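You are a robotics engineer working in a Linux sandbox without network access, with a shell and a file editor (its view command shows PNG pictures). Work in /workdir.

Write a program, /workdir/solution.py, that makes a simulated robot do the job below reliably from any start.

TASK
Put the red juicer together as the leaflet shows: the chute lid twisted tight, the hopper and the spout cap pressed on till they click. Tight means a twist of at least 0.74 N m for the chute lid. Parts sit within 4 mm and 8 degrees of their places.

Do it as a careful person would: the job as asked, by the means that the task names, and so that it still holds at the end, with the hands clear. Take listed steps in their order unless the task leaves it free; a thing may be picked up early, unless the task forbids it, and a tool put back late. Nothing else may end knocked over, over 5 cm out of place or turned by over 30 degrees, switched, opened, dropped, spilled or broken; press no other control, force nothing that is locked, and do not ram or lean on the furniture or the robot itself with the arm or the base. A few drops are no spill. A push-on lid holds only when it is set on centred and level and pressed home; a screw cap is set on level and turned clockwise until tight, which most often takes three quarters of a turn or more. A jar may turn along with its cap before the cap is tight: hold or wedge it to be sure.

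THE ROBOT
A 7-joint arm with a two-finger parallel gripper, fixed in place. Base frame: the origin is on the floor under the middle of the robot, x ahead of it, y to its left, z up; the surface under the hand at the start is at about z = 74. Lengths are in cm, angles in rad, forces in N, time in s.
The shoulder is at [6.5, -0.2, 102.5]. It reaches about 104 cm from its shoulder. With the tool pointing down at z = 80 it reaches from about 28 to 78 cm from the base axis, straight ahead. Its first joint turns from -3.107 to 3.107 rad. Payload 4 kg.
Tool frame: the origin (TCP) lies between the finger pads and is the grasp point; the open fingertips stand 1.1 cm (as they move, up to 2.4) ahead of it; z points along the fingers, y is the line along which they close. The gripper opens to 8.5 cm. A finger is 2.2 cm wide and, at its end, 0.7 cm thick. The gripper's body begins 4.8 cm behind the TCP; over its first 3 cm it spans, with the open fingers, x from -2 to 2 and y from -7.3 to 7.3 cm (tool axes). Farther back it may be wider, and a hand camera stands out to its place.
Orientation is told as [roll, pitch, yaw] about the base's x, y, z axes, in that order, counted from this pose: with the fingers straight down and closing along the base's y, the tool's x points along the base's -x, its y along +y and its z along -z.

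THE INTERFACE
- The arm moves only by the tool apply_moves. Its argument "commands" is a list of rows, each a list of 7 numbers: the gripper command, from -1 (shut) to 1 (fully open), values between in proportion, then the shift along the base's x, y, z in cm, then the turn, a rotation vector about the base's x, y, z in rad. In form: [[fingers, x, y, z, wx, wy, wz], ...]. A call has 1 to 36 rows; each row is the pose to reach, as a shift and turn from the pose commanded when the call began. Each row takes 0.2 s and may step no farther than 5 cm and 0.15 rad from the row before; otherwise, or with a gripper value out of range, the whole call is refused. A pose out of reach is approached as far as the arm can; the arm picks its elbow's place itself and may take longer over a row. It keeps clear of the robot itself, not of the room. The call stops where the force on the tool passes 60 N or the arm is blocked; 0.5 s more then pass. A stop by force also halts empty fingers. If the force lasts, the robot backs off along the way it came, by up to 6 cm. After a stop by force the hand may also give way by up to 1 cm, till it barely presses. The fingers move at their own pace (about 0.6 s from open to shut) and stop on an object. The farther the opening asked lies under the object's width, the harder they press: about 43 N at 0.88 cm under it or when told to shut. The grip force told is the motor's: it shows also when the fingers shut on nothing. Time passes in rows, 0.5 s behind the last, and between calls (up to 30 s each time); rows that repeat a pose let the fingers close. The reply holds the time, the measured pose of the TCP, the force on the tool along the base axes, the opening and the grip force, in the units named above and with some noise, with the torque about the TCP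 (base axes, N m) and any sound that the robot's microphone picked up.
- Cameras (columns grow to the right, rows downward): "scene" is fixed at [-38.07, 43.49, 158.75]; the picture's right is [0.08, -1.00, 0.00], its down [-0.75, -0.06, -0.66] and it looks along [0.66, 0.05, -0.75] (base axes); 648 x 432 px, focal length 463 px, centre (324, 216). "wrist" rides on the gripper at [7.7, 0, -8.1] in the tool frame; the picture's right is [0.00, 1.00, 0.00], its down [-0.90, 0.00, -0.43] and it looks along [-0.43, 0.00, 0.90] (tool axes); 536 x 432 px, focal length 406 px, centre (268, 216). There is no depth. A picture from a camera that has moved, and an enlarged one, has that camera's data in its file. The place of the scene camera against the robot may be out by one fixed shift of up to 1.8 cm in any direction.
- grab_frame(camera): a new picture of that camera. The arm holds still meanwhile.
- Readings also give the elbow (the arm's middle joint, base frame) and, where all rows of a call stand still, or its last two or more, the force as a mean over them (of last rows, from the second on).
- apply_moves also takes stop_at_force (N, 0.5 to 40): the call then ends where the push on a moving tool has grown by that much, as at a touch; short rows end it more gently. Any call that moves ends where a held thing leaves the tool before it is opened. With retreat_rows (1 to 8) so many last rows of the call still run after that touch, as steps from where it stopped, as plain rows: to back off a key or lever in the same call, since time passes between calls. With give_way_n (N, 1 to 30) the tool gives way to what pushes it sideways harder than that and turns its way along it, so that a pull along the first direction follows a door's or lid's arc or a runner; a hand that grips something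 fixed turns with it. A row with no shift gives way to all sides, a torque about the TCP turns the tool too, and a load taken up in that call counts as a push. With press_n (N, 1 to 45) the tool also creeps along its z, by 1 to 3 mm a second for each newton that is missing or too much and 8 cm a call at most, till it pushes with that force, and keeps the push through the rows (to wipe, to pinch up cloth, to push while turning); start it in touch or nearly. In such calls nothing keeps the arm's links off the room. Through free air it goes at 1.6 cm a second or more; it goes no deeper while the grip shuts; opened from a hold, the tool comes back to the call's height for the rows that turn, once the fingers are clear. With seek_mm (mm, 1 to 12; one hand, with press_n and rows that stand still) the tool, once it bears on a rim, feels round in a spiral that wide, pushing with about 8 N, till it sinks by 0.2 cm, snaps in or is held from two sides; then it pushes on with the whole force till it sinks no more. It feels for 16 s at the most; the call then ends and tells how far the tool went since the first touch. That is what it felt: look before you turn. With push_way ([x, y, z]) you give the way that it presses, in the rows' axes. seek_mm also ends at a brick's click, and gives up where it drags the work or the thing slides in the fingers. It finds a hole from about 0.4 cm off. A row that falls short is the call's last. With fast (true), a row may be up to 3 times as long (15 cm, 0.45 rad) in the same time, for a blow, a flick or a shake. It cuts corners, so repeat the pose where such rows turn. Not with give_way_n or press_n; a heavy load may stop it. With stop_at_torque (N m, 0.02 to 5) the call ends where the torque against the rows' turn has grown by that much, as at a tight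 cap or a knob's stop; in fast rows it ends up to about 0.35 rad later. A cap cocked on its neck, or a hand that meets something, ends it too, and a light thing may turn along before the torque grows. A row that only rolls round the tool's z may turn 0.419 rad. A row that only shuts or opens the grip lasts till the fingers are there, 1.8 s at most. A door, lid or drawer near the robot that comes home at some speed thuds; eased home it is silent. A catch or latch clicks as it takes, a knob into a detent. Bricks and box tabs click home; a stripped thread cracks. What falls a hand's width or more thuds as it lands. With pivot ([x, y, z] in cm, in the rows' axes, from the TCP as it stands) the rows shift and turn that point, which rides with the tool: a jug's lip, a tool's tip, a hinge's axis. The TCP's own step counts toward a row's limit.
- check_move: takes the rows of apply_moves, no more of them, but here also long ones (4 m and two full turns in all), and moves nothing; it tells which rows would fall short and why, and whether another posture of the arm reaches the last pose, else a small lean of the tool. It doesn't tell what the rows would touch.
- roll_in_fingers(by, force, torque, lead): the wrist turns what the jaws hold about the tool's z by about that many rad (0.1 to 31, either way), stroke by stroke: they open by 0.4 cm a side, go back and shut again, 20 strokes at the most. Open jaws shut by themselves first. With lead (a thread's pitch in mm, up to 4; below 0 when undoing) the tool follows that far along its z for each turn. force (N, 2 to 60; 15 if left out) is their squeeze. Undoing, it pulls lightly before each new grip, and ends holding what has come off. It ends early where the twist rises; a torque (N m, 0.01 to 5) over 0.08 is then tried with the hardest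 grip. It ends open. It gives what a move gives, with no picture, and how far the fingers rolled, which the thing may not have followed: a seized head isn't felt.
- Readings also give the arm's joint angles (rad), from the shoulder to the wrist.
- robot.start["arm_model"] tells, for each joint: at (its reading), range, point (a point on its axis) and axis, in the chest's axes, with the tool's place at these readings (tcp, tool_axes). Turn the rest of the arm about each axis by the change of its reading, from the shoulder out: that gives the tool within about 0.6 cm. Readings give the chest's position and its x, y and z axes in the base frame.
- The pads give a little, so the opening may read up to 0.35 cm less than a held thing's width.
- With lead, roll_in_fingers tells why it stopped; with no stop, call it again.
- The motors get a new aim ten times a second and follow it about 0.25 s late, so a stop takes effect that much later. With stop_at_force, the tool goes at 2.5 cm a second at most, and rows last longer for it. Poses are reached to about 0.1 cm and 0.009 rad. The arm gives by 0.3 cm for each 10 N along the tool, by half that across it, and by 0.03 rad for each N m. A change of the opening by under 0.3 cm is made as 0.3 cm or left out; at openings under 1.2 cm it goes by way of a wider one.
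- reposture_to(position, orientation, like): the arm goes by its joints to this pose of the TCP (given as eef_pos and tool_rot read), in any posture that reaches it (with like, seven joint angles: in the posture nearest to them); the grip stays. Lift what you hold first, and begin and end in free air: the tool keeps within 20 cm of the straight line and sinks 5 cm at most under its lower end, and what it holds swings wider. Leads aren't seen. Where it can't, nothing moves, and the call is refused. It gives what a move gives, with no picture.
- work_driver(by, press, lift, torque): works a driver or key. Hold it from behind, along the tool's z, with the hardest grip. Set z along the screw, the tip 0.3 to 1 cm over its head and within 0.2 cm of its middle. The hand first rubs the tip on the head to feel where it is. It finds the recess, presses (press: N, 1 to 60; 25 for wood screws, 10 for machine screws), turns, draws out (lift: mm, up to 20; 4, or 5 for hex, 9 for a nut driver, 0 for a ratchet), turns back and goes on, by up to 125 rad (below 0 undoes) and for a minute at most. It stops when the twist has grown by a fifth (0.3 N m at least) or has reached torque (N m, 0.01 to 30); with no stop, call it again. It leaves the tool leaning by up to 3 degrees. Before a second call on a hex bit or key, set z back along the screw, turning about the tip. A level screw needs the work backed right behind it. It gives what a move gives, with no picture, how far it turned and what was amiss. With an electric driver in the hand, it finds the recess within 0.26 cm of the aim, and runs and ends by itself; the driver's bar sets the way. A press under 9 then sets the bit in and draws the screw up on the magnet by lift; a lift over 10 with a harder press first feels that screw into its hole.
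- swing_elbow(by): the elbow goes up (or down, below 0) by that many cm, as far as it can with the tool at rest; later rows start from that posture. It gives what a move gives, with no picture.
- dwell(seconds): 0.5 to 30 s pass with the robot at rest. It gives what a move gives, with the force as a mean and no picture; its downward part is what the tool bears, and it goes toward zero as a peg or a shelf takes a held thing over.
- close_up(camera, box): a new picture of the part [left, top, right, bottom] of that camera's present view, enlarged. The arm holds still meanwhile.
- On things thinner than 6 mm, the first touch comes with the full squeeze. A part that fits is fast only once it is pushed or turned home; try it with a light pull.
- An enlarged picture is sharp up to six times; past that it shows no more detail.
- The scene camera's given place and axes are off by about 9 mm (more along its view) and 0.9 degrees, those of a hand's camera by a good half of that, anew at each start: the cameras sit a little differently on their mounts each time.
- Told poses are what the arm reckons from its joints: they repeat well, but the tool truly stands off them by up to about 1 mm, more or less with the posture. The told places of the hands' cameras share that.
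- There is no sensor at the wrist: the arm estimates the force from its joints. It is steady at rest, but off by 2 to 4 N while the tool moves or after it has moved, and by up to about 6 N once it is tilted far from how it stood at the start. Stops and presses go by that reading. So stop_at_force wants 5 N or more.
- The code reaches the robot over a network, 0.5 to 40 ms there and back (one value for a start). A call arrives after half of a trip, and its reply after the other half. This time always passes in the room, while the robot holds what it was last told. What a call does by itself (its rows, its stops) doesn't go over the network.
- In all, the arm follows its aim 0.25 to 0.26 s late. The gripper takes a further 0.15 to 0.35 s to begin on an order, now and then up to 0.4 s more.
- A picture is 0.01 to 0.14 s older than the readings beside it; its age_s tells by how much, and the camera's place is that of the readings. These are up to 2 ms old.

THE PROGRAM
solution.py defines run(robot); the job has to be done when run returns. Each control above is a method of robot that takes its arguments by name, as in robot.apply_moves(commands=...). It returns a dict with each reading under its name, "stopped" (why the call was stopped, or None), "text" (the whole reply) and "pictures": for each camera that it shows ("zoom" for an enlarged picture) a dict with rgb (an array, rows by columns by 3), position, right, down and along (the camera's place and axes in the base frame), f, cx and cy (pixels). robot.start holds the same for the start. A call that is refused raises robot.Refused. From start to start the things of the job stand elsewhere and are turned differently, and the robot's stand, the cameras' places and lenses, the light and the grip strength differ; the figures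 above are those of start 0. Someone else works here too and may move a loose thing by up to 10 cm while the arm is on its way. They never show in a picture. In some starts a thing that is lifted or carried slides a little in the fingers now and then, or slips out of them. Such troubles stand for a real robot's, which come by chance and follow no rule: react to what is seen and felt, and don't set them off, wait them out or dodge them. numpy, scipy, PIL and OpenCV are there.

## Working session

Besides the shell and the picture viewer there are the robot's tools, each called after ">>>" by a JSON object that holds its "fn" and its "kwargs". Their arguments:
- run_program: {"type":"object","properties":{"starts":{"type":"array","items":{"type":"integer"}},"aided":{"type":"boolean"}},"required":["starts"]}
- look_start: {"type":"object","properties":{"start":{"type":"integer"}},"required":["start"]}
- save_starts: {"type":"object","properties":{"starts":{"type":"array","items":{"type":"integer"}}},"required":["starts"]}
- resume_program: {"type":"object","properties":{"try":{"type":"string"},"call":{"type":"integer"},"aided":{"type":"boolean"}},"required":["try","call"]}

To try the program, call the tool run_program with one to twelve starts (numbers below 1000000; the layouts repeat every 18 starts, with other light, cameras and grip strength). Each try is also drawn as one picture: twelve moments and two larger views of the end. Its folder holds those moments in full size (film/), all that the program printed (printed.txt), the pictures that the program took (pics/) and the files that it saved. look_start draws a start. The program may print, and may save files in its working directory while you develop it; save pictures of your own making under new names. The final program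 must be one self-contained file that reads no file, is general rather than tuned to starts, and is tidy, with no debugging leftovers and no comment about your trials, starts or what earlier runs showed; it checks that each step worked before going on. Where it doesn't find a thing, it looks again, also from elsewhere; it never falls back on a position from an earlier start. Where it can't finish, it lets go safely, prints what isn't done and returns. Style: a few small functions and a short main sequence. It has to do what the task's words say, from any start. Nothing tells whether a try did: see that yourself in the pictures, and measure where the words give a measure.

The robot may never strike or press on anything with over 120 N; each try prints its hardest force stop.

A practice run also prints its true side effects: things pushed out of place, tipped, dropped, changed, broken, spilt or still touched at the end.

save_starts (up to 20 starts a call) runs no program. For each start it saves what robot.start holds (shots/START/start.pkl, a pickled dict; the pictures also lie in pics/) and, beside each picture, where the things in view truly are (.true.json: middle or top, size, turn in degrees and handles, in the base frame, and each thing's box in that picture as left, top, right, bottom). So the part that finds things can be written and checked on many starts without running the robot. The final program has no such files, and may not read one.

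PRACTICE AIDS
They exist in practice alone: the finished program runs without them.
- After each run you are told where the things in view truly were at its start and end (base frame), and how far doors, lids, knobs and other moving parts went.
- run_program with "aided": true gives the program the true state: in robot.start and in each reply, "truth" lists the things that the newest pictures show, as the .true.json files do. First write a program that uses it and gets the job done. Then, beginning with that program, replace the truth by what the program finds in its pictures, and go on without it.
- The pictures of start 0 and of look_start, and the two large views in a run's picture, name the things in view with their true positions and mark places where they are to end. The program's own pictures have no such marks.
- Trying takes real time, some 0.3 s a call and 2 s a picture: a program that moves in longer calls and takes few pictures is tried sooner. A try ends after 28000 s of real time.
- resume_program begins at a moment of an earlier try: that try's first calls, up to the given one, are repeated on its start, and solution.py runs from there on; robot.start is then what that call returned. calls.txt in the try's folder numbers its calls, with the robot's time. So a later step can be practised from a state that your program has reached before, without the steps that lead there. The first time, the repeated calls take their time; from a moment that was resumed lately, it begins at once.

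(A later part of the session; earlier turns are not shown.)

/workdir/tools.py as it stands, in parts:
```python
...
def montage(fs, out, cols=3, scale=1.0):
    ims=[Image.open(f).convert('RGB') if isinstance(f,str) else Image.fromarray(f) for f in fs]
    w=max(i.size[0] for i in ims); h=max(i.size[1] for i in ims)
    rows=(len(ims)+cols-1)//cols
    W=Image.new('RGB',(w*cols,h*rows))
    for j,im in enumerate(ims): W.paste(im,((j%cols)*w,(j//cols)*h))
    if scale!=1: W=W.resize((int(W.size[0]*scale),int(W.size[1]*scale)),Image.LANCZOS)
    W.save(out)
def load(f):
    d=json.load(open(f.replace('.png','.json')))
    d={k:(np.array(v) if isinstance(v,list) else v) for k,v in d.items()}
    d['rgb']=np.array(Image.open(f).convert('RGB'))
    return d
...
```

```bash
cd /workdir && cat src/c_arm.py src/e_stub.py src/dbg.py
```

```text
# ---------------------------------------------------------------- the arm

class Arm:
    """Sends rows to the robot and keeps its newest readings."""

    def __init__(self, robot):
        self.robot = robot
        self.opening = 8.5
        self.holding = False
        self.clicked = False
        self.note(robot.start)

    def note(self, reply):
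        self.reply = reply
        self.hand = frame(reply["eef_pos"], *reply["tool_rot"]) @ FINGERS_DOWN
        self.force, self.twist, self.width = np.array(reply["ft_force"]), reply["torque"][2], reply["grip_width"]
        self.clicked |= any(sound in reply["text"] for sound in ("heard: snap", "heard: click"))
        return reply["stopped"]

    def send(self, moves, **options):
        """Rows of shifts and turns; returns why the arm stopped short, or None."""
        rows = [[self.opening / 4.25 - 1, *map(float, move)] for move in moves]
        return self.note(self.robot.apply_moves(commands=rows, **options))

    def move_to(self, hand):
        turn = Rotation.from_matrix(hand[:3, :3] @ self.hand[:3, :3].T).as_rotvec()
        return np.r_[hand[:3, 3] - self.hand[:3, 3], turn]

    def follow(self, path, step=3.5, **options):
        """Go through the poses in turn; returns why the arm stopped short, or None."""
        corners = coordinates(np.array([self.hand, *path]))
        if len(path) == 1:
            corners[:, 5] = np.unwrap(corners[:, 5])
        legs = np.diff(corners, axis=0)
        lengths = np.maximum(np.linalg.norm(legs[:, :3], axis=1) / step, np.linalg.norm(legs[:, 3:], axis=1) / 0.11)
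        marks = np.r_[0, np.cumsum(lengths + 1e-6)]
        along = np.linspace(0, marks[-1], int(np.ceil(marks[-1])) + 1)[1:]
        hands = poses(np.stack([np.interp(along, marks, column) for column in corners.T], 1))
        for chunk in np.array_split(hands, int(np.ceil(len(hands) / 24))):
            stopped = self.send([self.move_to(hand) for hand in chunk], **options)
            if stopped:
                return stopped
        return None

    def go(self, path, step=3.5):
        """Follow a way that ought to be free."""
        stopped = self.follow(path, step)
        if stopped and "left the tool" in stopped and not self.holding:
            stopped = self.follow(path[-1:], step)
        if stopped:
            raise Trouble(f"the arm was stopped: {stopped}")

    def settle(self, hand):
        """Take out what is left of the error at a pose in free air."""
        for _ in range(3):
            error = self.move_to(hand)
            if np.linalg.norm(error[:3]) < 0.08 and np.linalg.norm(error[3:]) < 0.008:
                return
            self.go([hand])

    def fingers(self, opening):
        self.opening = min(opening, 8.5)
        self.send([np.zeros(6)])

    def raise_elbow(self):
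        """Bring the arm into its plain posture, with the tool at rest."""
        if abs(self.reply["joint angles"][2]) > 0.5:
            self.note(self.robot.swing_elbow(by=10))


import pickle, time
MOUNT = frame((7.7, 0, -8.25)) @ frame(pitch=-0.445) @ frame(yaw=np.pi / 2)


class Eye:
    def __init__(self, robot, arm):
        self.robot, self.arm, self.mount, self.log = robot, arm, MOUNT, []
        self.known = {}

    def shoot(self, tag, name=None, guess=None, camera='wrist'):
        r = self.robot.grab_frame(camera=camera)
        self.seen = {t['name']: t for t in r['truth']}
        for n, t in self.seen.items():
            k = self.known.get(n)
            if k and (n != name or tag in ('calib', 'hover', 'near')) and np.hypot(*np.subtract(t['centre'], k['centre'])[:2]) > 0.45:
                (dbg if n == 'spout cap' and t['centre'][2] > 85 else say)('   MOVED', n, k['centre'], '->', t['centre'], t['yaw'], t['tilt'], 'at', tag, name)
            self.known[n] = t
        self.log.append(dict(call=self.robot.n, tag=tag, name=name, guess=guess, hand=self.arm.hand, width=self.arm.width, truth=self.seen, camera=camera))
        pickle.dump(self.log, open('log.pkl', 'wb'))
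        if name: dbg('   SEE', tag, name, {k: v for k, v in self.seen.get(name, {}).items() if k in ('centre', 'yaw', 'tilt', 'foot_top_z')})

    def true(self, name):
        t = self.seen.get(name)
        if t is None: return None
        p = frame([*t['centre'][:2], t['centre'][2] - t['size'][2] / 2], yaw=np.radians(t['yaw']))
        return p @ frame([0, 0.25, 0]) if name == 'juicing bowl' else p

    def locate(self, name, guess, tag='hover'):
        self.shoot(tag, name, guess)
        p = self.true(name)
        if p is None or self.seen[name]['tilt'] > 8 or np.linalg.norm(p[:3, 3] - guess[:3, 3]) > 1.5: return None
        if STEPS[name].turns == 36: p[:3, :3] = guess[:3, :3]
        return p

    def held(self, name, grip, tag):
        guess = self.arm.hand @ np.linalg.inv(grip)
        self.shoot(tag, name, guess)
        p = self.true(name)
        if p is None or np.linalg.norm(p[:3, 3] - guess[:3, 3]) > 2.5: return None
        (say if np.linalg.norm(p[:3, 3] - guess[:3, 3]) > 0.3 else dbg)('   in hand off', name, tag, np.round(p[:3, 3] - guess[:3, 3], 2), self.seen[name]['tilt'])
        if name != 'juicing bowl': p[:3, :3] = guess[:3, :3]
        return np.linalg.inv(p) @ self.arm.hand


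import builtins
LOG = open('log.txt', 'w', buffering=1)
def dbg(*a): builtins.print(*a, file=LOG)
def say(*a): dbg(*a); builtins.print(*a)


class Logged:
    """Development only: prints each call."""
    def __init__(self, robot):
        self._r = robot; self.start = robot.start; self.Refused = robot.Refused; self.n = 0; self.truth = {}
        for t in robot.start.get('truth', []) or []: self.truth[t['name']] = t
    def __getattr__(self, name):
        f = getattr(self._r, name)
        def call(**kw):
            r = f(**kw); self.n += 1
            for t in r.get('truth', []) or []: self.truth[t['name']] = t
            k = {a: (len(b) if a == 'commands' else b) for a, b in kw.items()}
            if 'eef_pos' in r:
                extra = [l for l in r['text'].split('\n') if l.split(':')[0] not in ('t','eef_pos','tool_rot','ft_force','torque','grip_width','grasp_force','joint angles','elbow','chest position','chest axes',"joints allow a turn about the tool's z of")]
                dbg(' #%d'%self.n, name[:5], *k.values(), r['eef_pos'], r['tool_rot'], 'F', r['ft_force'], 'T', r['torque'], 'w', r['grip_width'], r['grasp_force'], 'q', ' '.join('%.1f'%v for v in r['joint angles']), extra or '')
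            else: dbg(' #%d'%self.n, name, *k.values())
            return r
        return call
```

```bash
cd /workdir && cat src/f_job.py
```

```text
# ---------------------------------------------------------------- the job

class Job:
    """Knows where everything stands and does the steps of the leaflet."""

    def __init__(self, robot):
        self.arm = Arm(robot)
        self.eye = Eye(robot, self.arm)
        self.at = {}
        self.walls = np.zeros((0, 4))

    def posts(self, but=None):
        return np.array([(*placed(pose, (x, 0, 0))[:2], radius, pose[2, 3] + height)
                         for name, pose in self.at.items() if name != but for x, radius, height in POSTS[name]])

    def travel(self, goal, name=None, grip=None):
        """Go to a pose over everything that stands about, empty or with a part in the hand."""
        balls = laden_balls(name, grip) if name else hand_balls(self.arm.opening)
        path = route(self.arm.hand, goal, balls, self.posts(name), self.walls)
        if path is None:
            raise Trouble("there is no free way")
        self.arm.go(path)
        self.arm.raise_elbow()
        self.arm.settle(goal)

    def look_at(self, target, distance, turn=0.0, pitch=0.445):
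        outward = np.arctan2(*(target - SHOULDER)[1::-1]) - np.pi
        self.travel(viewpoint(self.eye.mount, target, distance, self.posts(), self.walls, outward + turn, pitch))

    def unfold(self):
        """Bring the hand over the base, with the arm in its plain posture."""
        bearing, now = (np.arctan2(*(pose[:3, 3] - SHOULDER)[1::-1]) for pose in (self.at[BASE], self.arm.hand))
        over = SHOULDER + [42 * np.cos(bearing), 42 * np.sin(bearing), 10]
        self.arm.go([frame(over, yaw=bearing - now) @ FINGERS_DOWN])
        self.arm.note(self.arm.robot.reposture_to(position=over.tolist(), orientation=[0, 0.3, bearing - np.pi],
                                                  like=[bearing, 0.2, 0, 1.4, 0, 1.1, 0]))

    def survey(self):
        self.eye.shoot('scene', camera='scene')
        self.at[BASE] = base = self.eye.true(BASE)
        self.walls = np.array([(*placed(base, [52.5, y, 0])[:2], 3, 200) for y in range(-15, 50, 3)])
        self.unfold()
        for distance, turn, pitch in ((30, 0, 0.445), (24, 2.0, 0.0), (21, 0, 0.1), (24, -2.0, 0.0)):
            self.look_at(placed(base, (0, 0, 13)), distance, turn, pitch)
            self.eye.shoot('calib', BASE)
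            self.at[BASE] = base = self.eye.true(BASE)
        for x, y in ((31, 0), (31, 22), (0, 20), (-31, 20), (-31, 0), (0, 0)):
            self.look_at(placed(base, (x, y, 0)), 46)
            self.eye.shoot('survey')
            self.at.update({n: self.eye.true(n) for n in STEPS if n in self.eye.seen})
        self.eye.shoot('scene', camera='scene')
        dbg('MISSING', [n for n in STEPS if n not in self.at])

    def search(self, name):
        self.look_at(self.at[name][:3, 3] * [1, 1, 0] + TABLE * UP, 44)
        self.eye.shoot('search', name, self.at[name])
        self.eye.shoot('scene', name, camera='scene')
        self.at.update({n: self.eye.true(n) for n in STEPS if n in self.eye.seen})
        if self.eye.seen[name]['tilt'] > 10 or self.at[name][2, 3] > 74.5: raise SystemExit

    def seat(self, name):
        return self.at[STEPS[name].parent] @ frame(STEPS[name].place)

    def plan(self, name):
        """Choose the grip, the turn of the part in its seat, and the height from which it goes straight down."""
        seat, posts, grasp = self.seat(name), self.posts(name), STEPS[name].grasp
        around = np.hypot(*(posts[:, :2] - seat[:2, 3]).T) < 0.6
        rise = posts[around, 3].max() + 1.6 - seat[2, 3]
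        for grip, turned in grip_options(name, self.at[name], seat, rise, posts, posts[~around], self.walls):
            take = self.at[name] @ grip
            if (route(self.arm.hand, backed(take, 9), hand_balls(grasp.width + grasp.play), self.posts(), self.walls)
                    and route(raised(take, 2), raised(turned @ grip, rise), laden_balls(name, grip), posts, self.walls)):
                return grip, heading(turned) - heading(seat), rise
        raise Trouble(f"there is no way to take the {name}")

    def grasp(self, name, grip):
        """Look at the part from just behind the grip, go in and take hold."""
        arm, grasp = self.arm, STEPS[name].grasp
        arm.opening = min(grasp.width + grasp.play, 8.5)
        self.travel(backed(self.at[name] @ grip, 9))
        pose = self.eye.locate(name, self.at[name])
        if pose is None:
            raise Trouble(f"the {name} is not where it was")
        self.at[name] = pose
        near = backed(pose @ grip, grasp.depth + 0.8)
        arm.go([near], step=2.5)
        arm.settle(near)
        if self.eye.locate(name, pose, 'near') is None: raise Trouble('moved at near')
        if arm.follow([pose @ grip], step=0.5, stop_at_force=8):
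            raise Trouble(f"the fingers met something at the {name}")
        arm.fingers(grasp.squeeze)
        arm.holding = True
        if abs(arm.width - grasp.width) > 0.3:
            raise Trouble(f"the fingers missed the {name}")

    def check_hold(self, name, grip, tag):
        grip = self.eye.held(name, grip, tag)
        if grip is None:
            raise Trouble(f"the {name} is not in the hand")
        return grip

    def lower(self, name, goal):
        """Set the part into its seat; where it lands on an edge, feel round for the way in."""
        arm, drop = self.arm, STEPS[name].drop
        if drop:
            return arm.follow([raised(goal, drop)], step=0.4, stop_at_force=6)
        for shift in [(0, 0, 0)] + [(r * np.cos(a), r * np.sin(a), 0) for r in (0.17, 0.34) for a in TURNS[::6]]:
            aim = frame(shift) @ goal
            above = raised(aim, arm.hand[2, 3] - goal[2, 3] + 0.4 * any(shift))
            if any(shift):
                arm.go([above])
            arm.settle(above)
            if not arm.follow([raised(aim, 0.6)], step=0.4, stop_at_force=6):
                arm.follow([raised(aim, -0.8)], step=0.12, stop_at_force=5)
            dbg('   touch', np.round(arm.hand[:3, 3] - goal[:3, 3], 2))
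            if arm.hand[2, 3] - goal[2, 3] < 0.4:
                if any(shift): say('   found', name, np.round(shift, 2))
                return
        raise Trouble(f"the {name} does not go into its seat")

    def release(self, name, pose):
        arm, grasp = self.arm, STEPS[name].grasp
        arm.holding = False
        arm.fingers(grasp.width + min(grasp.play, 1.2))
        self.at[name] = pose
        clear = raised(arm.hand, grasp.depth + 0.5)
        arm.go([clear, backed(clear, 7)], step=1.5)

    def verify(self, name):
        seat = self.seat(name)
        pose = self.eye.locate(name, self.at[name], 'placed')
        if pose is None or np.linalg.norm(pose[:3, 3] - seat[:3, 3]) > 0.7:
            raise Trouble(f"the {name} does not sit in its place")
        self.at[name] = pose

    def press_cap(self, goal):
        """Press the cap home, leaning toward the bowl's middle so that the light bowl does not tip."""
        arm, inward = self.arm, self.at["juicing bowl"][:3, 0]
        arm.go([raised(goal, 1.6)])
        arm.settle(raised(goal, 1.6))
        arm.go([raised(goal, 0.3)], step=0.2)
        arm.clicked, rest, start = False, arm.force, arm.hand[:3, 3]
        for push in np.r_[np.zeros(4), np.arange(1, 19, 0.8)]:
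            load, moved = arm.force - rest, arm.hand[:3, 3] - start
            wanted = min(5 + 0.6 * push, 12)
            lean = np.clip(0.05 * (wanted + load @ inward), -0.05, 0.15)
            sink = np.clip(0.05 * (push - load[2]), 0, 0.12) * (wanted + load @ inward < 3)
            arm.send([np.r_[lean * inward - sink * UP, 0, 0, 0]] * 2)
            dbg('   cap push %.1f H %.1f V %.1f dz %.2f dx %.2f' % (push, -(arm.force - rest) @ inward, (arm.force - rest)[2], arm.hand[2, 3] - goal[2, 3], moved @ inward))
            if arm.clicked:
                return say('   cap push %.1f H %.1f V %.1f dz %.2f dx %.2f' % (push, -(arm.force - rest) @ inward, (arm.force - rest)[2], arm.hand[2, 3] - goal[2, 3], moved @ inward))
            if moved[2] < -0.8 or moved @ inward > 0.9:
                break
        raise Trouble("the spout cap did not click")

    def twist_lid(self):
        """Take the chute from straight above and turn it clockwise till the lid is at its stop."""
        arm, name = self.arm, "chute lid"
        for _ in range(3):
            outward = np.arctan2(*(self.at[name][:3, 3] - SHOULDER)[1::-1]) - np.pi
            self.grasp(name, grip_pose(STEPS[name].grasp, outward + 1.2 - heading(self.at[name])))
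            turned, firm, peak = 0.0, 0.0, 0.0
            while turned < 2.7 and firm < 1.0 and peak < 1.05:
                step = 0.05 if peak > 0.4 else 0.14
                arm.send([[0, 0, -0.15 * step * (peak < 0.6), 0, 0, -step]])
                turned, firm, peak = turned + step, firm + step * (peak > 0.55), max(peak, arm.twist)
                dbg('   lid turned %.2f T %.2f w %.2f Fz %.1f' % (turned, arm.twist, arm.width, arm.force[2]))
            self.eye.shoot('twist', name)
            say('   lid turned %.2f peak %.2f' % (turned, peak))
            arm.send([[0, 0, 0, 0, 0, share * (0.07 + 0.03 * arm.twist)] for share in (0.5, 1)])
            self.release(name, self.at[name])
            if peak > 0.8:
                return
        raise Trouble("the chute lid did not get tight")

    def press_hopper(self):
        """Press the hopper home with both fingertips on the ledge round its hole."""
        arm, pose = self.arm, self.at["feed hopper"]
        outward = np.arctan2(*(pose[:3, 3] - SHOULDER)[1::-1]) - np.pi
        ledge = frame(pose[:3, 3]) @ grip_pose(Grasp(1.8, 0, 4.7, 0), outward)
        arm.opening, arm.clicked = 4.7, False
        self.travel(raised(ledge, 6))
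        arm.follow([raised(ledge, -1)], step=0.3, stop_at_force=6)
        for force in (15, 27, 35):
            if not arm.clicked:
                arm.send([np.zeros(6)] * 8, press_n=force, push_way=[0, 0, -1])
        arm.go([raised(ledge, 10)], step=1.5)
        if not arm.clicked:
            raise Trouble("the feed hopper did not click")

    def fit(self, name):
        """Take one part from the table and put it into its place."""
        arm = self.arm
        grip, turn, rise = self.plan(name)
        self.grasp(name, grip)
        arm.go([raised(arm.hand, 2)], step=1.0)
        grip = self.check_hold(name, grip, 'lifted')
        seat = self.seat(name) @ frame(yaw=turn)
        self.travel(raised(seat @ grip, rise), name, grip)
        grip = self.check_hold(name, grip, 'above')
        self.eye.shoot('above', name, camera='scene')
        if np.linalg.norm(self.eye.true(BASE)[:3, 3] - self.at[BASE][:3, 3]) > 0.5:
            say('BASE SHIFT')
            for n in [BASE] + list(STEPS)[:list(STEPS).index(name)]:
                if n in self.eye.seen: self.at[n] = self.eye.true(n)
            seat = self.seat(name) @ frame(yaw=turn)
            self.travel(raised(seat @ grip, rise), name, grip)
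            grip = self.check_hold(name, grip, 'above')
        if name == "spout cap":
            self.press_cap(seat @ grip)
        else:
            self.lower(name, seat @ grip)
        self.release(name, seat)
        self.verify(name)
        if name == "chute lid":
            self.twist_lid()
            self.verify(name)
        if name == "feed hopper":
            self.press_hopper()
            self.verify(name)


def run(robot):
    robot = Logged(robot)
    job = Job(robot)
    job.survey()
    for name in STEPS:
        for attempt in range(3):
            dbg('=====', name, 't', job.arm.reply['t'])
            try:
                job.fit(name)
                break
            except Trouble as trouble:
                say('TROUBLE', trouble)
                job.eye.shoot('trouble', name)
                job.eye.shoot('scene', name, camera='scene')
                job.arm.holding = False
                job.arm.fingers(STEPS[name].grasp.width + 1.2)
                job.arm.go([raised(job.arm.hand, 6)])
                try: job.search(name)
                except SystemExit: return print('TIPPED')
        else:
            return
    job.eye.shoot('scene', camera='scene')
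    print('END t', job.arm.reply['t'])
```

```bash
cd /workdir && for s in 18 23 35; do echo "=== $s"; grep -n -B6 -A14 "TROUBLE" runs/021_start$s/log.txt | cut -c1-260 | head -90; done
```

```text
=== 18
78- #60 apply 1 [41.08, 43.87, 81.84] [-0.002, -0.005, 2.499] F [0.9, -0.3, 3.2] T [-0.06, 0.19, -0.01] w 7.72 35.2 q 0.9 0.8 0.1 1.4 -0.1 0.9 -1.5 ['mean force: [0.88, -0.02, 2.16]']
79- #61 apply 3 [41.11, 43.92, 83.82] [-0.002, -0.005, 2.499] F [0.9, 0.6, -1.0] T [-0.18, 0.27, -0.09] w 7.72 36.0 q 0.9 0.8 0.1 1.4 -0.1 1.0 -1.5 
80- #62 grab_frame wrist
81-   SEE lifted pulp beaker {'centre': [41.1, 43.9, 80.7], 'yaw': 143.0, 'tilt': 0, 'foot_top_z': [76.0, 85.5]}
82-   in hand off pulp beaker lifted [ 0.01 -0.06 -0.09] 0
83- #63 apply 11 [35.81, 34.26, 96.87] [0.002, -0.001, 2.52] F [1.9, 1.4, -0.6] T [-0.27, 0.29, -0.16] w 0.08 2.3 q 0.9 0.4 0.1 1.6 -0.0 1.1 -1.4 ['heard: thud', 'stopped in row 7: the held thing left the tool; the commanded pose is now the measured one']
84:TROUBLE the arm was stopped: stopped in row 7: the held thing left the tool; the commanded pose is now the measured one
85- #64 grab_frame wrist
86-   SEE trouble pulp beaker {'centre': [39.0, 42.1, 78.8], 'yaw': 138.0, 'tilt': 0, 'foot_top_z': [74.0, 83.5]}
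87- #65 grab_frame scene
88-   SEE scene pulp beaker {'centre': [39.0, 42.1, 78.8], 'yaw': 138.0, 'tilt': 0, 'foot_top_z': [74.0, 83.5]}
89- #66 apply 1 [35.77, 34.24, 96.86] [0.003, -0.001, 2.522] F [2.0, 1.0, -1.1] T [-0.24, 0.3, -0.1] w 8.48 0.1 q 0.9 0.4 0.1 1.6 -0.0 1.1 -1.4 ['mean force: [1.98, 1.19, -1.02]']
90- #67 apply 2 [35.77, 34.27, 102.88] [0.002, -0.001, 2.522] F [1.3, -0.2, -0.4] T [0.01, 0.37, -0.1] w 8.48 0.0 q 0.9 0.4 0.1 1.5 -0.0 1.3 -1.4 
91- #68 apply 15 [39.92, 42.48, 107.39] [0.0, 0.396, -2.241] F [1.4, 0.5, -0.4] T [-0.03, 0.35, 0.04] w 8.48 0.0 q 0.7 0.3 -0.2 1.5 0.1 1.0 -0.1 
92- #69 grab_frame wrist
93-   SEE search pulp beaker {'centre': [39.0, 42.1, 78.8], 'yaw': 138.0, 'tilt': 0, 'foot_top_z': [74.0, 83.5]}
94- #70 grab_frame scene
95-   SEE scene pulp beaker {'centre': [39.0, 42.1, 78.8], 'yaw': 138.0, 'tilt': 0, 'foot_top_z': [74.0, 83.5]}
96-===== pulp beaker t 93.2
97- #71 apply 16 [39.02, 42.07, 90.8] [0.0, 0.007, 2.925] F [0.0, 0.4, 0.2] T [-0.03, 0.09, 0.03] w 8.48 0.0 q 1.0 0.6 0.1 1.4 -0.1 1.1 -1.1 
98- #72 apply 1 [39.02, 42.08, 90.82] [-0.004, -0.002, 2.936] F [-0.2, 0.1, 0.2] T [0.07, 0.15, 0.05] w 8.48 0.0 q 1.0 0.6 0.1 1.4 -0.1 1.1 -1.1 
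--
363- #249 apply 1 [52.7, 50.49, 83.01] [0.005, 0.103, -2.375] F [1.3, 1.0, 0.2] T [-0.25, 0.3, -0.08] w 1.89 36.0 q 0.9 1.0 0.1 0.9 -0.1 1.1 -0.0 ['mean force: [1.25, 0.99, 0.25]']
364- #250 apply 3 [52.7, 50.5, 84.99] [0.005, 0.103, -2.374] F [1.8, 0.3, -1.9] T [-0.08, 0.33, -0.14] w 1.89 35.7 q 0.9 1.0 0.1 0.9 -0.1 1.2 -0.0 
365- #251 grab_frame wrist
366-   SEE lifted screw auger {'centre': [52.7, 50.5, 80.4], 'yaw': 134.0, 'tilt': 0, 'foot_top_z': [76.0, 84.8]}
367-   in hand off screw auger lifted [-0.05  0.02 -0.05] 0
368- #252 apply 13 [38.19, 44.69, 96.75] [-0.004, 0.108, -2.367] F [-0.4, 0.2, 0.5] T [-0.03, 0.07, 0.0] w 0.0 29.1 q 1.0 0.6 0.1 1.4 -0.1 1.1 -0.1 ['stopped in row 8: the held thing left the tool; the commanded pose is now the measured one']
369:TROUBLE the arm was stopped: stopped in row 8: the held thing left the tool; the commanded pose is now the measured one
370- #253 grab_frame wrist
371-   SEE trouble screw auger {'centre': [39.4, 42.9, 78.4], 'yaw': 149.0, 'tilt': 0, 'foot_top_z': [74.0, 82.8]}
372- #254 grab_frame scene
373-   SEE scene screw auger {'centre': [39.4, 42.9, 78.4], 'yaw': 149.0, 'tilt': 0, 'foot_top_z': [74.0, 82.8]}
374- #255 apply 1 [38.21, 44.7, 96.78] [-0.004, 0.108, -2.369] F [-0.3, 0.5, 0.4] T [-0.15, 0.09, -0.06] w 3.08 0.1 q 1.0 0.6 0.1 1.4 -0.1 1.1 -0.1 ['mean force: [-0.39, 0.47, 0.46]']
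375- #256 apply 2 [38.25, 44.66, 102.75] [-0.004, 0.11, -2.369] F [1.6, 0.2, -1.2] T [-0.11, 0.42, 0.0] w 3.08 0.2 q 1.0 0.5 0.1 1.2 -0.1 1.3 -0.1 
376- #257 apply 6 [51.4, 49.05, 107.34] [0.002, 0.396, -2.313] F [0.9, 0.7, -0.7] T [-0.14, 0.27, -0.15] w 3.08 0.1 q 0.9 0.6 0.1 1.0 -0.1 1.1 0.0 
377- #258 grab_frame wrist
378-   SEE search screw auger {'centre': [39.4, 42.9, 78.4], 'yaw': 149.0, 'tilt': 0, 'foot_top_z': [74.0, 82.8]}
379- #259 grab_frame scene
380-   SEE scene screw auger {'centre': [39.4, 42.9, 78.4], 'yaw': 149.0, 'tilt': 0, 'foot_top_z': [74.0, 82.8]}
381-===== screw auger t 299.6
382- #260 apply 9 [39.33, 42.98, 91.9] [-0.002, 0.005, -2.117] F [1.0, -0.1, 1.0] T [-0.11, 0.24, 0.0] w 4.49 0.1 q 0.9 0.7 0.0 1.3 -0.0 1.1 0.1 
383- #261 apply 1 [39.42, 42.91, 91.72] [0.0, 0.002, -2.108] F [1.0, 0.7, 0.4] T [-0.3, 0.24, 0.02] w 4.49 0.1 q 0.9 0.7 0.0 1.3 -0.0 1.1 0.1 
=== 23
484- #325 apply 1 [62.97, 10.91, 84.37] [0.001, -0.003, -2.414] F [-1.3, 1.1, 0.0] T [-0.13, -0.41, -0.05] w 2.95 37.2 q 0.2 0.8 0.1 1.3 -0.1 1.0 0.6 ['mean force: [-1.17, 0.95, 0.17]']
485- #326 apply 3 [63.03, 10.95, 86.41] [0.003, -0.002, -2.414] F [-0.8, 2.2, -0.7] T [-0.37, -0.34, -0.14] w 2.95 36.2 q 0.3 0.8 0.1 1.3 -0.1 1.1 0.6 
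486- #327 grab_frame wrist
487-   SEE lifted food pusher {'centre': [63.1, 11.0, 81.7], 'yaw': -78.0, 'tilt': 0, 'foot_top_z': [76.1, 87.3]}
488-   in hand off food pusher lifted [0.06 0.09 0.03] 0
489- #328 apply 18 [46.76, 26.36, 103.42] [0.005, -0.004, -2.377] F [-0.8, -0.3, 0.7] T [0.02, -0.39, -0.01] w 0.0 30.5 q 0.6 0.4 0.1 1.3 -0.0 1.4 0.2 ['stopped in row 11: the held thing left the tool; the commanded pose is now the measured one']
490:TROUBLE the arm was stopped: stopped in row 11: the held thing left the tool; the commanded pose is now the measured one
491- #329 grab_frame wrist
492-   SEE trouble food pusher {'centre': [50.0, 23.7, 79.6], 'yaw': -80.0, 'tilt': 1, 'foot_top_z': [74.0, 85.3]}
493- #330 grab_frame scene
494-   SEE scene food pusher {'centre': [50.0, 23.7, 79.6], 'yaw': -80.0, 'tilt': 1, 'foot_top_z': [74.0, 85.3]}
495- #331 apply 1 [46.78, 26.36, 103.43] [0.004, -0.004, -2.377] F [-0.4, -0.3, 1.1] T [0.03, -0.32, 0.0] w 4.25 0.1 q 0.6 0.4 0.1 1.3 -0.0 1.4 0.2 ['mean force: [-0.42, -0.39, 1.02]']
496- #332 apply 2 [46.76, 26.36, 109.37] [0.004, -0.002, -2.377] F [-0.9, -0.5, -0.4] T [0.09, -0.45, 0.08] w 4.25 0.2 q 0.6 0.4 0.1 1.2 -0.0 1.6 0.2 
497- #333 apply 7 [61.11, 10.48, 107.4] [0.0, 0.396, -2.951] F [0.4, 2.2, 0.8] T [-0.28, 0.09, -0.29] w 4.25 0.0 q 0.4 0.3 0.3 1.5 -0.1 1.0 0.1 
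498- #334 grab_frame wrist
499-   SEE search food pusher {'centre': [50.0, 23.7, 79.6], 'yaw': -80.0, 'tilt': 1, 'foot_top_z': [74.0, 85.3]}
500- #335 grab_frame scene
501-   SEE scene food pusher {'centre': [50.0, 23.7, 79.6], 'yaw': -80.0, 'tilt': 1, 'foot_top_z': [74.0, 85.3]}
502-===== food pusher t 382.4
503- #336 apply 13 [50.04, 23.8, 93.4] [0.003, 0.007, 2.442] F [0.5, 0.2, -0.1] T [0.03, -0.27, 0.02] w 5.57 0.0 q 0.8 0.6 0.5 1.5 -0.3 1.1 -1.0 
504- #337 swing 10 [50.07, 23.78, 93.39] [0.003, 0.005, 2.445] F [0.0, 1.0, -0.6] T [-0.15, -0.25, 0.02] w 5.57 0.1 q 0.7 0.6 0.3 1.5 -0.2 1.1 -1.0 ['out of reach, approached as far as the arm can: row 1']
=== 35
291- #198 apply 1 [48.74, 41.18, 81.12] [-0.26, 0.0, -2.374] F [-0.5, -1.4, 0.8] T [0.19, -0.14, 0.14] w 0.39 24.1 q 0.5 0.9 -0.2 1.2 -0.1 1.0 0.2 ['mean force: [-0.54, -1.36, 0.59]']
292- #199 apply 3 [48.68, 41.14, 83.14] [-0.258, 0.0, -2.374] F [-1.3, -0.2, -0.9] T [0.01, -0.42, -0.05] w 0.39 24.2 q 0.5 0.9 -0.2 1.2 -0.1 1.1 0.2 
293- #200 grab_frame wrist
294-   SEE lifted cone strainer {'centre': [45.4, 44.4, 78.8], 'yaw': 45.0, 'tilt': 1, 'foot_top_z': [75.9, 81.7]}
295-   in hand off cone strainer lifted [-0.09 -0.05 -0.09] 1
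296- #201 apply 11 [44.96, 37.61, 101.35] [-0.258, 0.001, -2.374] F [0.0, 0.6, -1.0] T [-0.1, -0.05, 0.17] w 0.0 22.1 q 0.5 0.6 -0.2 1.2 -0.1 1.4 0.1 ['stopped in row 7: the held thing left the tool; the commanded pose is now the measured one']
297:TROUBLE the arm was stopped: stopped in row 7: the held thing left the tool; the commanded pose is now the measured one
298- #202 grab_frame wrist
299-   SEE trouble cone strainer {'centre': [39.3, 46.0, 76.8], 'yaw': 28.0, 'tilt': 180, 'foot_top_z': [74.0, 79.6]}
300- #203 grab_frame scene
301-   SEE scene cone strainer {'centre': [39.3, 46.0, 76.8], 'yaw': 28.0, 'tilt': 180, 'foot_top_z': [74.0, 79.6]}
302- #204 apply 1 [44.96, 37.62, 101.38] [-0.258, 0.001, -2.374] F [-0.1, 0.6, -0.8] T [-0.1, -0.1, 0.19] w 1.69 0.0 q 0.5 0.6 -0.2 1.2 -0.1 1.4 0.1 ['mean force: [-0.12, 0.62, -0.78]']
303- #205 apply 2 [44.92, 37.6, 107.36] [-0.258, 0.004, -2.374] F [-0.3, 1.6, 1.5] T [-0.24, -0.19, 0.06] w 1.69 0.1 q 0.5 0.6 -0.2 1.0 -0.1 1.6 0.1 
304- #206 apply 5 [44.26, 43.07, 107.32] [0.006, 0.396, -2.293] F [-0.6, -1.9, -1.2] T [0.3, -0.23, 0.08] w 1.69 0.1 q 0.7 0.4 -0.2 1.4 0.1 1.0 -0.1 
305- #207 grab_frame wrist
306-   SEE search cone strainer {'centre': [39.3, 46.0, 76.8], 'yaw': 28.0, 'tilt': 180, 'foot_top_z': [74.0, 79.6]}
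307- #208 grab_frame scene
308-   SEE scene cone strainer {'centre': [39.3, 46.0, 76.8], 'yaw': 28.0, 'tilt': 180, 'foot_top_z': [74.0, 79.6]}
```

```bash
cd /workdir && cat tools.py ba.py ortho.py rel.py; ls runs; du -sh runs; df -h . | tail -1
```

```text
import json, pickle, numpy as np
def truth(j):
    d={}
    for c in ('scene','wrist'):
        for t in json.load(open(f'shots/{j}/pics/000_{c}.true.json'))['things']:
            d[t['name']]=t
    return d
from PIL import Image
import glob
def montage(fs, out, cols=3, scale=1.0):
    ims=[Image.open(f).convert('RGB') if isinstance(f,str) else Image.fromarray(f) for f in fs]
    w=max(i.size[0] for i in ims); h=max(i.size[1] for i in ims)
    rows=(len(ims)+cols-1)//cols
    W=Image.new('RGB',(w*cols,h*rows))
    for j,im in enumerate(ims): W.paste(im,((j%cols)*w,(j//cols)*h))
    if scale!=1: W=W.resize((int(W.size[0]*scale),int(W.size[1]*scale)),Image.LANCZOS)
    W.save(out)
def load(f):
    d=json.load(open(f.replace('.png','.json')))
    d={k:(np.array(v) if isinstance(v,list) else v) for k,v in d.items()}
    d['rgb']=np.array(Image.open(f).convert('RGB'))
    return d
import cv2
from scipy.ndimage import map_coordinates, gaussian_filter, gaussian_filter1d
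from scipy.optimize import minimize
def project(pic, P):
    d=np.asarray(P,float)-pic['position']; z=d@pic['along']
    return np.stack([pic['cx']+pic['f']*(d@pic['right'])/z, pic['cy']+pic['f']*(d@pic['down'])/z],-1)
def ring(c,r,z,n=120):
    a=np.arange(n)*2*np.pi/n
    return np.stack([c[0]+r*np.cos(a),c[1]+r*np.sin(a),np.full(n,z)],-1)
def sample(img,uv):
    return np.stack([map_coordinates(img[...,k],[uv[...,1]-0.5,uv[...,0]-0.5],order=1,mode='nearest') for k in range(img.shape[2])],-1)
def edge(pic,img,c,r,z,d=None):
    P=ring(c,r,z); uv=project(pic,P); t=np.roll(uv,-1,0)-np.roll(uv,1,0); t/=np.linalg.norm(t,axis=1)[:,None]; n=np.stack([t[:,1],-t[:,0]],1)
    return np.sqrt(np.linalg.norm(sample(img,uv+n)-sample(img,uv-n),axis=1)).mean()
def draw(pic,c,circles,img=None,col=(255,0,255)):
    img=pic['rgb'].copy() if img is None else img
    for r,z in circles:
        uv=project(pic,ring(c,r,z,72))-0.5
        for p in uv: cv2.circle(img,(int(p[0]*16),int(p[1]*16)),10,col,-1,cv2.LINE_AA,4)
    return img
from tools import *
import re, ast
from scipy.spatial.transform import Rotation as Rot
from scipy.optimize import least_squares
fs=sorted(glob.glob('runs/007_start0/pics/*zoom.png'))
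V=[l for l in open('runs/007_start0/printed.txt') if l.startswith('VIEW')]
views={}
for f,l in zip(fs,V):
    n=' '.join(l.split()[1:3]); p=load(f); p['img']=gaussian_filter(p['rgb'].astype(float),(1,1,0)); p['f_']=f
    views.setdefault(n,[]).append(p)
T=truth(0)
def corrected(pic,x):
    A=np.stack([pic['right'],pic['down'],pic['along']],1)
    u,_,vt=np.linalg.svd(A); A=u@vt
    B=A@Rot.from_rotvec(x[3:6]).as_matrix()
    q=dict(pic); q['position']=pic['position']+A@x[:3]; q['right'],q['down'],q['along']=B.T
    if len(x)>6: q['f']=pic['f']*(1+x[6])
    return q
def match(pic,c,r,z,w):
    P=ring(c,r,z,90); uv=project(pic,P); t=np.roll(uv,-1,0)-np.roll(uv,1,0); t/=np.linalg.norm(t,axis=1)[:,None]; n=np.stack([t[:,1],-t[:,0]],1)
    s=np.arange(-w,w+.1,0.5)
    prof=sample(pic['img'],uv[:,None]+n[:,None]*s[None,:,None])
    g=np.linalg.norm(np.gradient(prof,axis=1),axis=2)*2
    k=g[:,1:-1].argmax(1)+1; i=np.arange(len(k)); a,b,c_=g[i,k-1],g[i,k],g[i,k+1]
    off=s[k]+0.5*np.clip((a-c_)/(2*(a-2*b+c_)-1e-9),-1,1)
    H,W=pic['rgb'].shape[:2]
    ok=(b>3)&(b>=a)&(b>=c_)&(uv[:,0]>w)&(uv[:,0]<W-w)&(uv[:,1]>w)&(uv[:,1]<H-w)
    return uv+n*off[:,None],n,ok
if __name__=='__main__':
    M={'pulp beaker':(4.0,83.5),'hopper':None,'feed hopper':(4.95,78.4),'wiper cage':(5.35,79),'shaft seal':(1.6,75.4),'screw auger':(3.75,78.6),'cone strainer':(4.45,79.6),'juice beaker':(4.0,83.5)}
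    M={k:v for k,v in M.items() if v}
    # per view coarse: find image shift
    obs=[]
    for n,(r,z) in M.items():
        for p in views[n]:
            c=np.array(T[n]['centre'][:2]); uv=project(p,[[*c,z]])[0]
            if not(150<uv[0]<390 and 100<uv[1]<330): continue
            imgb=gaussian_filter(p['rgb'].astype(float),(2,2,0)); best=None
            for dx in np.arange(-1,1.01,.1):
                for dy in np.arange(-1,1.01,.1):
                    for k in (1.0,1.025):
                        s=edge(p,imgb,c+(dx,dy),r*k,z)+ (edge(p,imgb,c+(dx,dy),(r-0.3)*k,z)*0.7 if n not in('shaft seal','screw auger') else 0)
                        if best is None or s>best[0]: best=(s,dx,dy,r*k)
            x=np.array([c[0]+best[1],c[1]+best[2],best[3],z])
            for w in (6,4,3,3):
                q,nn,ok=match(p,x[:2],x[2],x[3],w)
                x[:3]=least_squares(lambda y:((project(p,ring(y[:2],y[2],z,90))-q)*nn).sum(1)[ok],x[:3],loss='cauchy',f_scale=0.5).x
            e=((project(p,ring(x[:2],x[2],z,90))-q)*nn).sum(1)[ok]
            print(n,np.round(x[:2]-c,2),round(x[2],3),ok.sum(),np.median(abs(e)).round(2))
            obs.append((n,p,q,nn,ok))
    names=list(M)
    def res(x):
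        out=[]
        for n,p,q,nn,ok in obs:
            y=x[7+4*names.index(n):][:4]
            pc=corrected(p,x[:7])
            out.append(((project(pc,ring(y[:2],y[2],y[3],90))-q)*nn).sum(1)[ok]*30/p['f'])
        return np.concatenate(out+[[x[6]*FW]])
    for FW in (1000,0.01):
        x0=np.concatenate([np.zeros(7)]+[[*T[n]['centre'][:2],*M[n]] for n in names])
        x=least_squares(res,x0,loss='soft_l1',f_scale=0.03).x
        print(np.round(x[:7],4),np.median(abs(res(x))))
        for i,n in enumerate(names): y=x[7+4*i:][:4]; print(n,np.round(y[:2]-T[n]['centre'][:2],3),np.round(y[2:],3))
        if FW==1000: np.save('cal0.npy',x[:6])
from tools import *
ims=[]
for j in range(18):
    s=pickle.load(open(f'shots/{j}/start.pkl','rb')); p={k:np.array(v) for k,v in s['pictures']['scene'].items()}
    b=truth(j)['motor base']; a=np.radians(b['yaw']); ex=np.array([np.cos(a),np.sin(a),0]); ey=np.array([-np.sin(a),np.cos(a),0])
    X,Y=np.meshgrid(np.arange(-60,60,0.25),np.arange(65,-25,-0.25))
    P=np.array([*b['centre'][:2],74])+X[...,None]*ex+Y[...,None]*ey
    im=sample(p['rgb'].astype(float),project(p,P)).astype(np.uint8).copy()
    for x in range(-50,60,10): cv2.line(im,(int((x+60)*4),0),(int((x+60)*4),360),(255,255,255) if x else (255,0,0),1) if x in (0,40,50) else None
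    for y in (-10,0,30,40): cv2.line(im,(0,int((65-y)*4)),(480,int((65-y)*4)),(255,255,255),1)
    ims.append(im)
montage(ims[:16],'pics/m0.png',4)
import pickle, sys, numpy as np
H={'juice beaker':(-11.8,74.6),'pulp beaker':(11.8,74.6),'froth sieve':(-11.8,82.5),'shaft seal':(0,86.5),'juicing bowl':(0,86.5),'spout cap':(-10.4,89.5),'wiper cage':(0,87.6),'cone strainer':(0,87.6),'screw auger':(0,88),'chute lid':(0,92.5),'feed hopper':(0,102.5),'food pusher':(0,97.1)}
def rel(T,b):
    out={}
    a=np.radians(b['yaw']); R=np.array([[np.cos(a),np.sin(a)],[-np.sin(a),np.cos(a)]])
    for n,(x,z) in H.items():
        if n not in T: continue
        t=T[n]; c=np.array(t['centre'][:2],float)
        if n=='juicing bowl': y=np.radians(t['yaw']); c+=0.25*np.array([-np.sin(y),np.cos(y)])
        d=R@(c-b['centre'][:2])-(x,0); dz=t['centre'][2]-t['size'][2]/2-z
        if np.hypot(*d)<2.5: out[n]='%s %.1f,%.1f,%.1f t%d'%(n.split()[0][0]+n.split()[1][:3],d[0],d[1],dz,t['tilt'])+(' y%d'%((t['yaw']-b['yaw']+90)%180-90) if n in('juicing bowl','wiper cage') else '')
    return out
if __name__=='__main__':
  for r in sys.argv[1:]:
    L=pickle.load(open(r+'/log.pkl','rb')); b=None; print(r)
    for e in L:
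        b=e['truth'].get('motor base',b)
        if e['tag']=='placed' and e['name'] in ('cone strainer','screw auger','food pusher'): print('  ',e['name'][:4],' | '.join(v for k,v in rel(e['truth'],b).items() if e['name']=='food pusher' or k in('shaft seal','juicing bowl','wiper cage','cone strainer','screw auger')))
002_start0
003_start0
004_start0
005_start0
006_start2
007_start0
009_start1
010_start0
011_start0
012_start0
013_start0
014_start0
015_start0
016_start0
017_start0
018_start0
019_start0
019_start2
019_start6
020_start0
020_start1
020_start10
020_start13
020_start15
020_start24
020_start3
020_start4
020_start5
020_start7
020_start8
020_start9
021_start11
021_start12
021_start14
021_start16
021_start17
021_start18
021_start21
021_start23
021_start25
021_start28
021_start31
021_start35
1.1G	runs
/dev/vda        252G  2.5G   79G   4% /
```

```bash
cd /workdir && cat > data.py <<'E'
from tools import *
import os
RUNS=sorted(glob.glob('runs/02[01]_start*'))+sorted(glob.glob('runs/019_start*'))
def entries(run):
    L=pickle.load(open(run+'/log.pkl','rb'))
    for e in L:
        e['file']='%s/pics/%03d_%s.png'%(run,e['call'],e['camera']); e['run']=run
    return L
def pick(run,tag,name=None,camera='wrist'):
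    return [e for e in entries(run) if e['tag']==tag and (name is None or e['name']==name) and e['camera']==camera]
E
python -c "
from data import *
r='runs/021_start11'
L=entries(r)
print(len(L), all(os.path.exists(e['file']) for e in L))
montage([e['file'] for e in L if e['tag'] in('scene','calib','survey')][:12],'pics/m0.png',4,0.75)
"
```

```text
91 FalseTraceback (most recent call last):
  File "<string>", line 6, in <module>
    montage([e['file'] for e in L if e['tag'] in('scene','calib','survey')][:12],'pics/m0.png',4,0.75)
    ~~~~~~~^^^^^^^^^^^^^^^^^^^^^^^^^^^^^^^^^^^^^^^^^^^^^^^^^^^^^^^^^^^^^^^^^^^^^^^^^^^^^^^^^^^^^^^^^^^
  File "/workdir/tools.py", line 11, in montage
    ims=[Image.open(f).convert('RGB') if isinstance(f,str) else Image.fromarray(f) for f in fs]
         ~~~~~~~~~~^^^
    fp = builtins.open(filename, "rb")
FileNotFoundError: [Errno 2] No such file or directory: 'runs/021_start11/pics/007_wrist.png'
```

View /workdir/pics/m0.png

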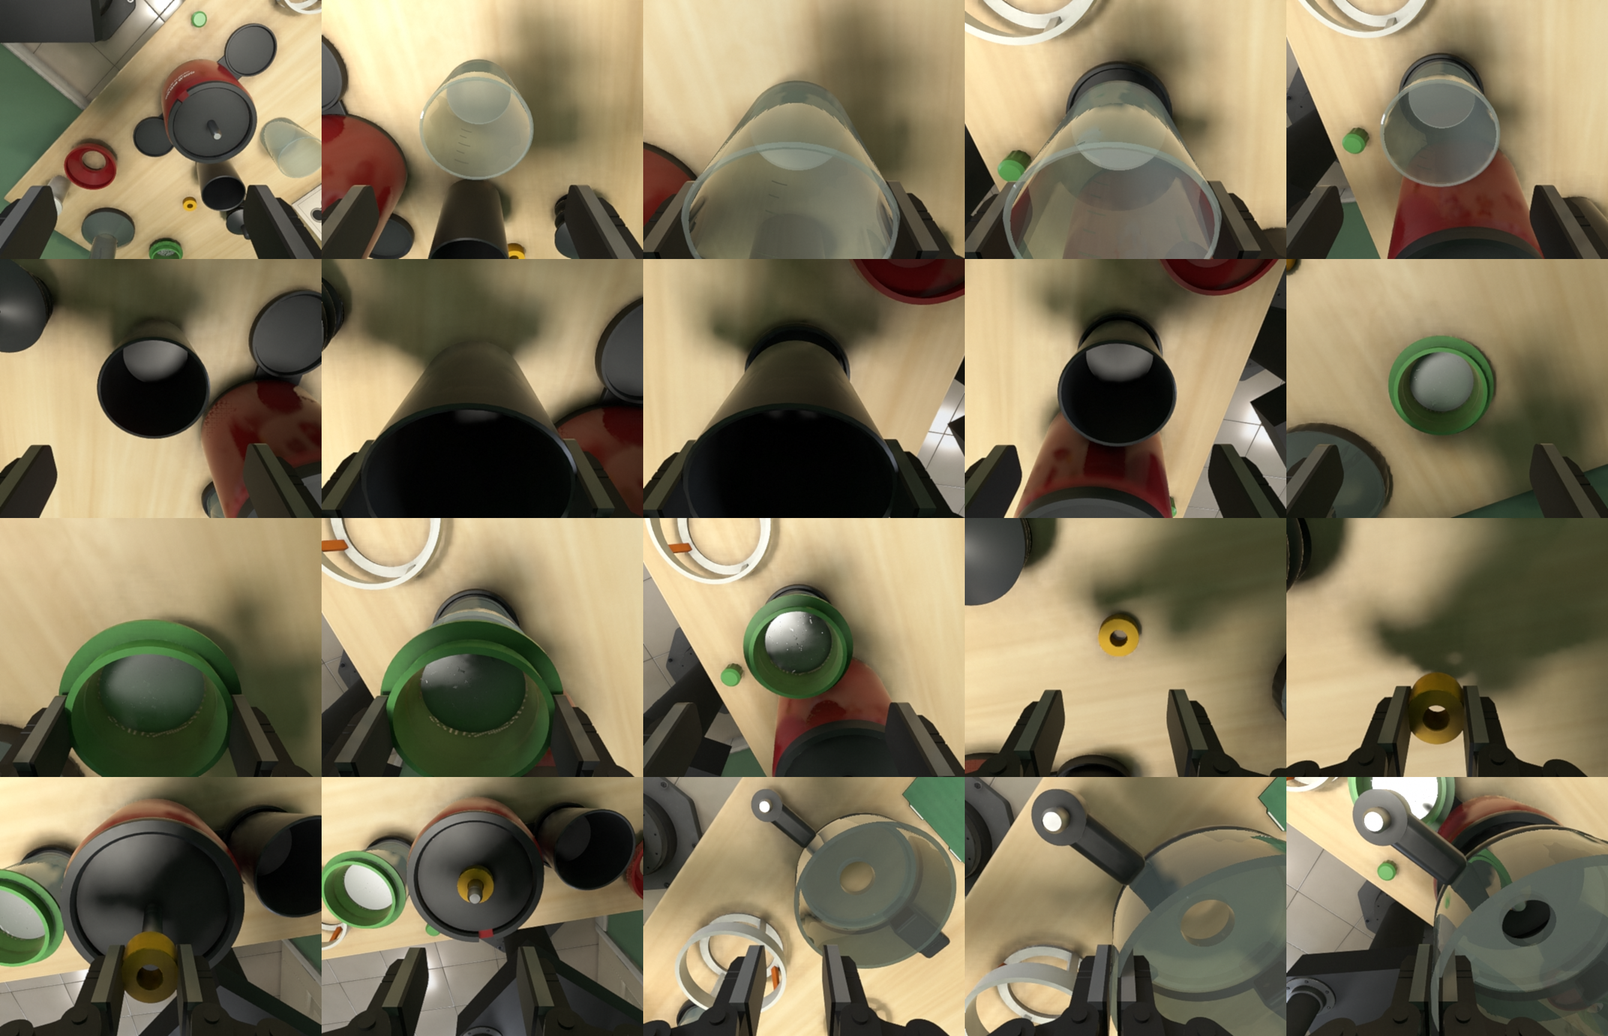

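```bash
cd /workdir && ls runs/021_start11/pics/*.png | head -30 | xargs -n1 basename | tr '\n' ' '; ls runs/021_start11/pics/*.png | wc -l; python -c "
from data import *
L=entries('runs/021_start11'); print([(e['call'],e['camera'][0],e['tag']) for e in L[:30]])"; head -12 runs/021_start11/calls.txt | cut -c1-150; cat runs/021_start11/pics/002_wrist.json
```

```text
000_scene.png 000_wrist.png 001_scene.png 008_wrist.png 011_wrist.png 013_wrist.png 017_wrist.png 021_wrist.png 023_wrist.png 026_wrist.png 029_wrist.png 031_wrist.png 033_wrist.png 034_scene.png 036_wrist.png 042_wrist.png 047_wrist.png 052_wrist.png 053_scene.png 055_wrist.png 061_wrist.png 067_wrist.png 072_wrist.png 076_wrist.png 079_wrist.png 080_scene.png 088_wrist.png 093_wrist.png 095_wrist.png 100_wrist.png 93
[(1, 's', 'scene'), (7, 'w', 'calib'), (9, 'w', 'calib'), (11, 'w', 'calib'), (14, 'w', 'calib'), (17, 'w', 'survey'), (19, 'w', 'survey'), (22, 'w', 'survey'), (24, 'w', 'survey'), (26, 'w', 'survey'), (28, 'w', 'survey'), (29, 's', 'scene'), (31, 'w', 'hover'), (36, 'w', 'near'), (40, 'w', 'lifted'), (44, 'w', 'above'), (45, 's', 'above'), (47, 'w', 'above'), (52, 'w', 'placed'), (57, 'w', 'hover'), (61, 'w', 'near'), (65, 'w', 'lifted'), (67, 'w', 'above'), (68, 's', 'above'), (75, 'w', 'placed'), (79, 'w', 'hover'), (81, 'w', 'near'), (85, 'w', 'lifted'), (87, 'w', 'above'), (88, 's', 'above')]
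1 0.0 s grab_frame
2 2.4 s apply_moves
3 10.1 s reposture_to
4 11.6 s apply_moves
5 12.4 s apply_moves
6 13.1 s apply_moves
7 13.1 s grab_frame
8 17.7 s apply_moves
9 17.7 s grab_frame
10 22.1 s apply_moves
11 22.1 s grab_frame
12 26.5 s apply_movescat: runs/021_start11/pics/002_wrist.json: No such file or directory
```

```bash
cd /workdir && cat > data.py <<'E'
from tools import *
import os
RUNS=sorted(glob.glob('runs/02[01]_start*'))+sorted(glob.glob('runs/019_start*'))
def entries(run):
    L=pickle.load(open(run+'/log.pkl','rb'))
    fs=sorted(glob.glob(run+'/pics/*.png'))[2:]
    for e,f in zip(L,fs):
        assert e['camera'] in f,(f,e['camera'])
        e['file']=f; e['run']=run
    return [e for e in L if 'file' in e]
def pick(run,tag,name=None,camera='wrist'):
    return [e for e in entries(run) if e['tag']==tag and (name is None or e['name']==name) and e['camera']==camera]
E
python -c "
from data import *
for r in RUNS: print(r[5:],len(entries(r)),end='; ')
r='runs/021_start11'
L=entries(r)
montage([e['file'] for e in L if e['tag'] in('scene','calib','survey')][:12],'pics/m0.png',4,0.7)
print(open(L[1]['file'].replace('png','json')).read(), L[1]['hand'])
"
```

```text
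020_start0 51; 020_start1 90; 020_start10 85; 020_start13 90; 020_start15 90; 020_start24 85; 020_start3 45; 020_start4 90; 020_start5 51; 020_start7 51; 020_start8 96; 020_start9 93; 021_start11 91; 021_start12 90; 021_start14 90; 021_start16 95; 021_start17 90; 021_start18 104; 021_start21 90; 021_start23 97; 021_start25 90; 021_start28 90; 021_start31 90; 021_start35 61; 019_start0 20; 019_start2 78; 019_start6 78; {"position": [33.68, 48.09, 116.91], "right": [0.8681, -0.4963, 0.0026], "down": [-0.4959, -0.8671, 0.0465], "along": [-0.0209, -0.0416, -0.9989], "f": 405.8, "cx": 268.0, "cy": 216.0, "age_s": 0.032} [[ 4.57819703e-01  8.67329099e-01  1.95298114e-01  3.17200000e+01]
 [ 7.99221167e-01 -4.97731695e-01  3.36910501e-01  4.47000000e+01]
 [ 3.89418342e-01  1.84212076e-03 -9.21059152e-01  1.06320000e+02]
 [ 0.00000000e+00  0.00000000e+00  0.00000000e+00  1.00000000e+00]]
```

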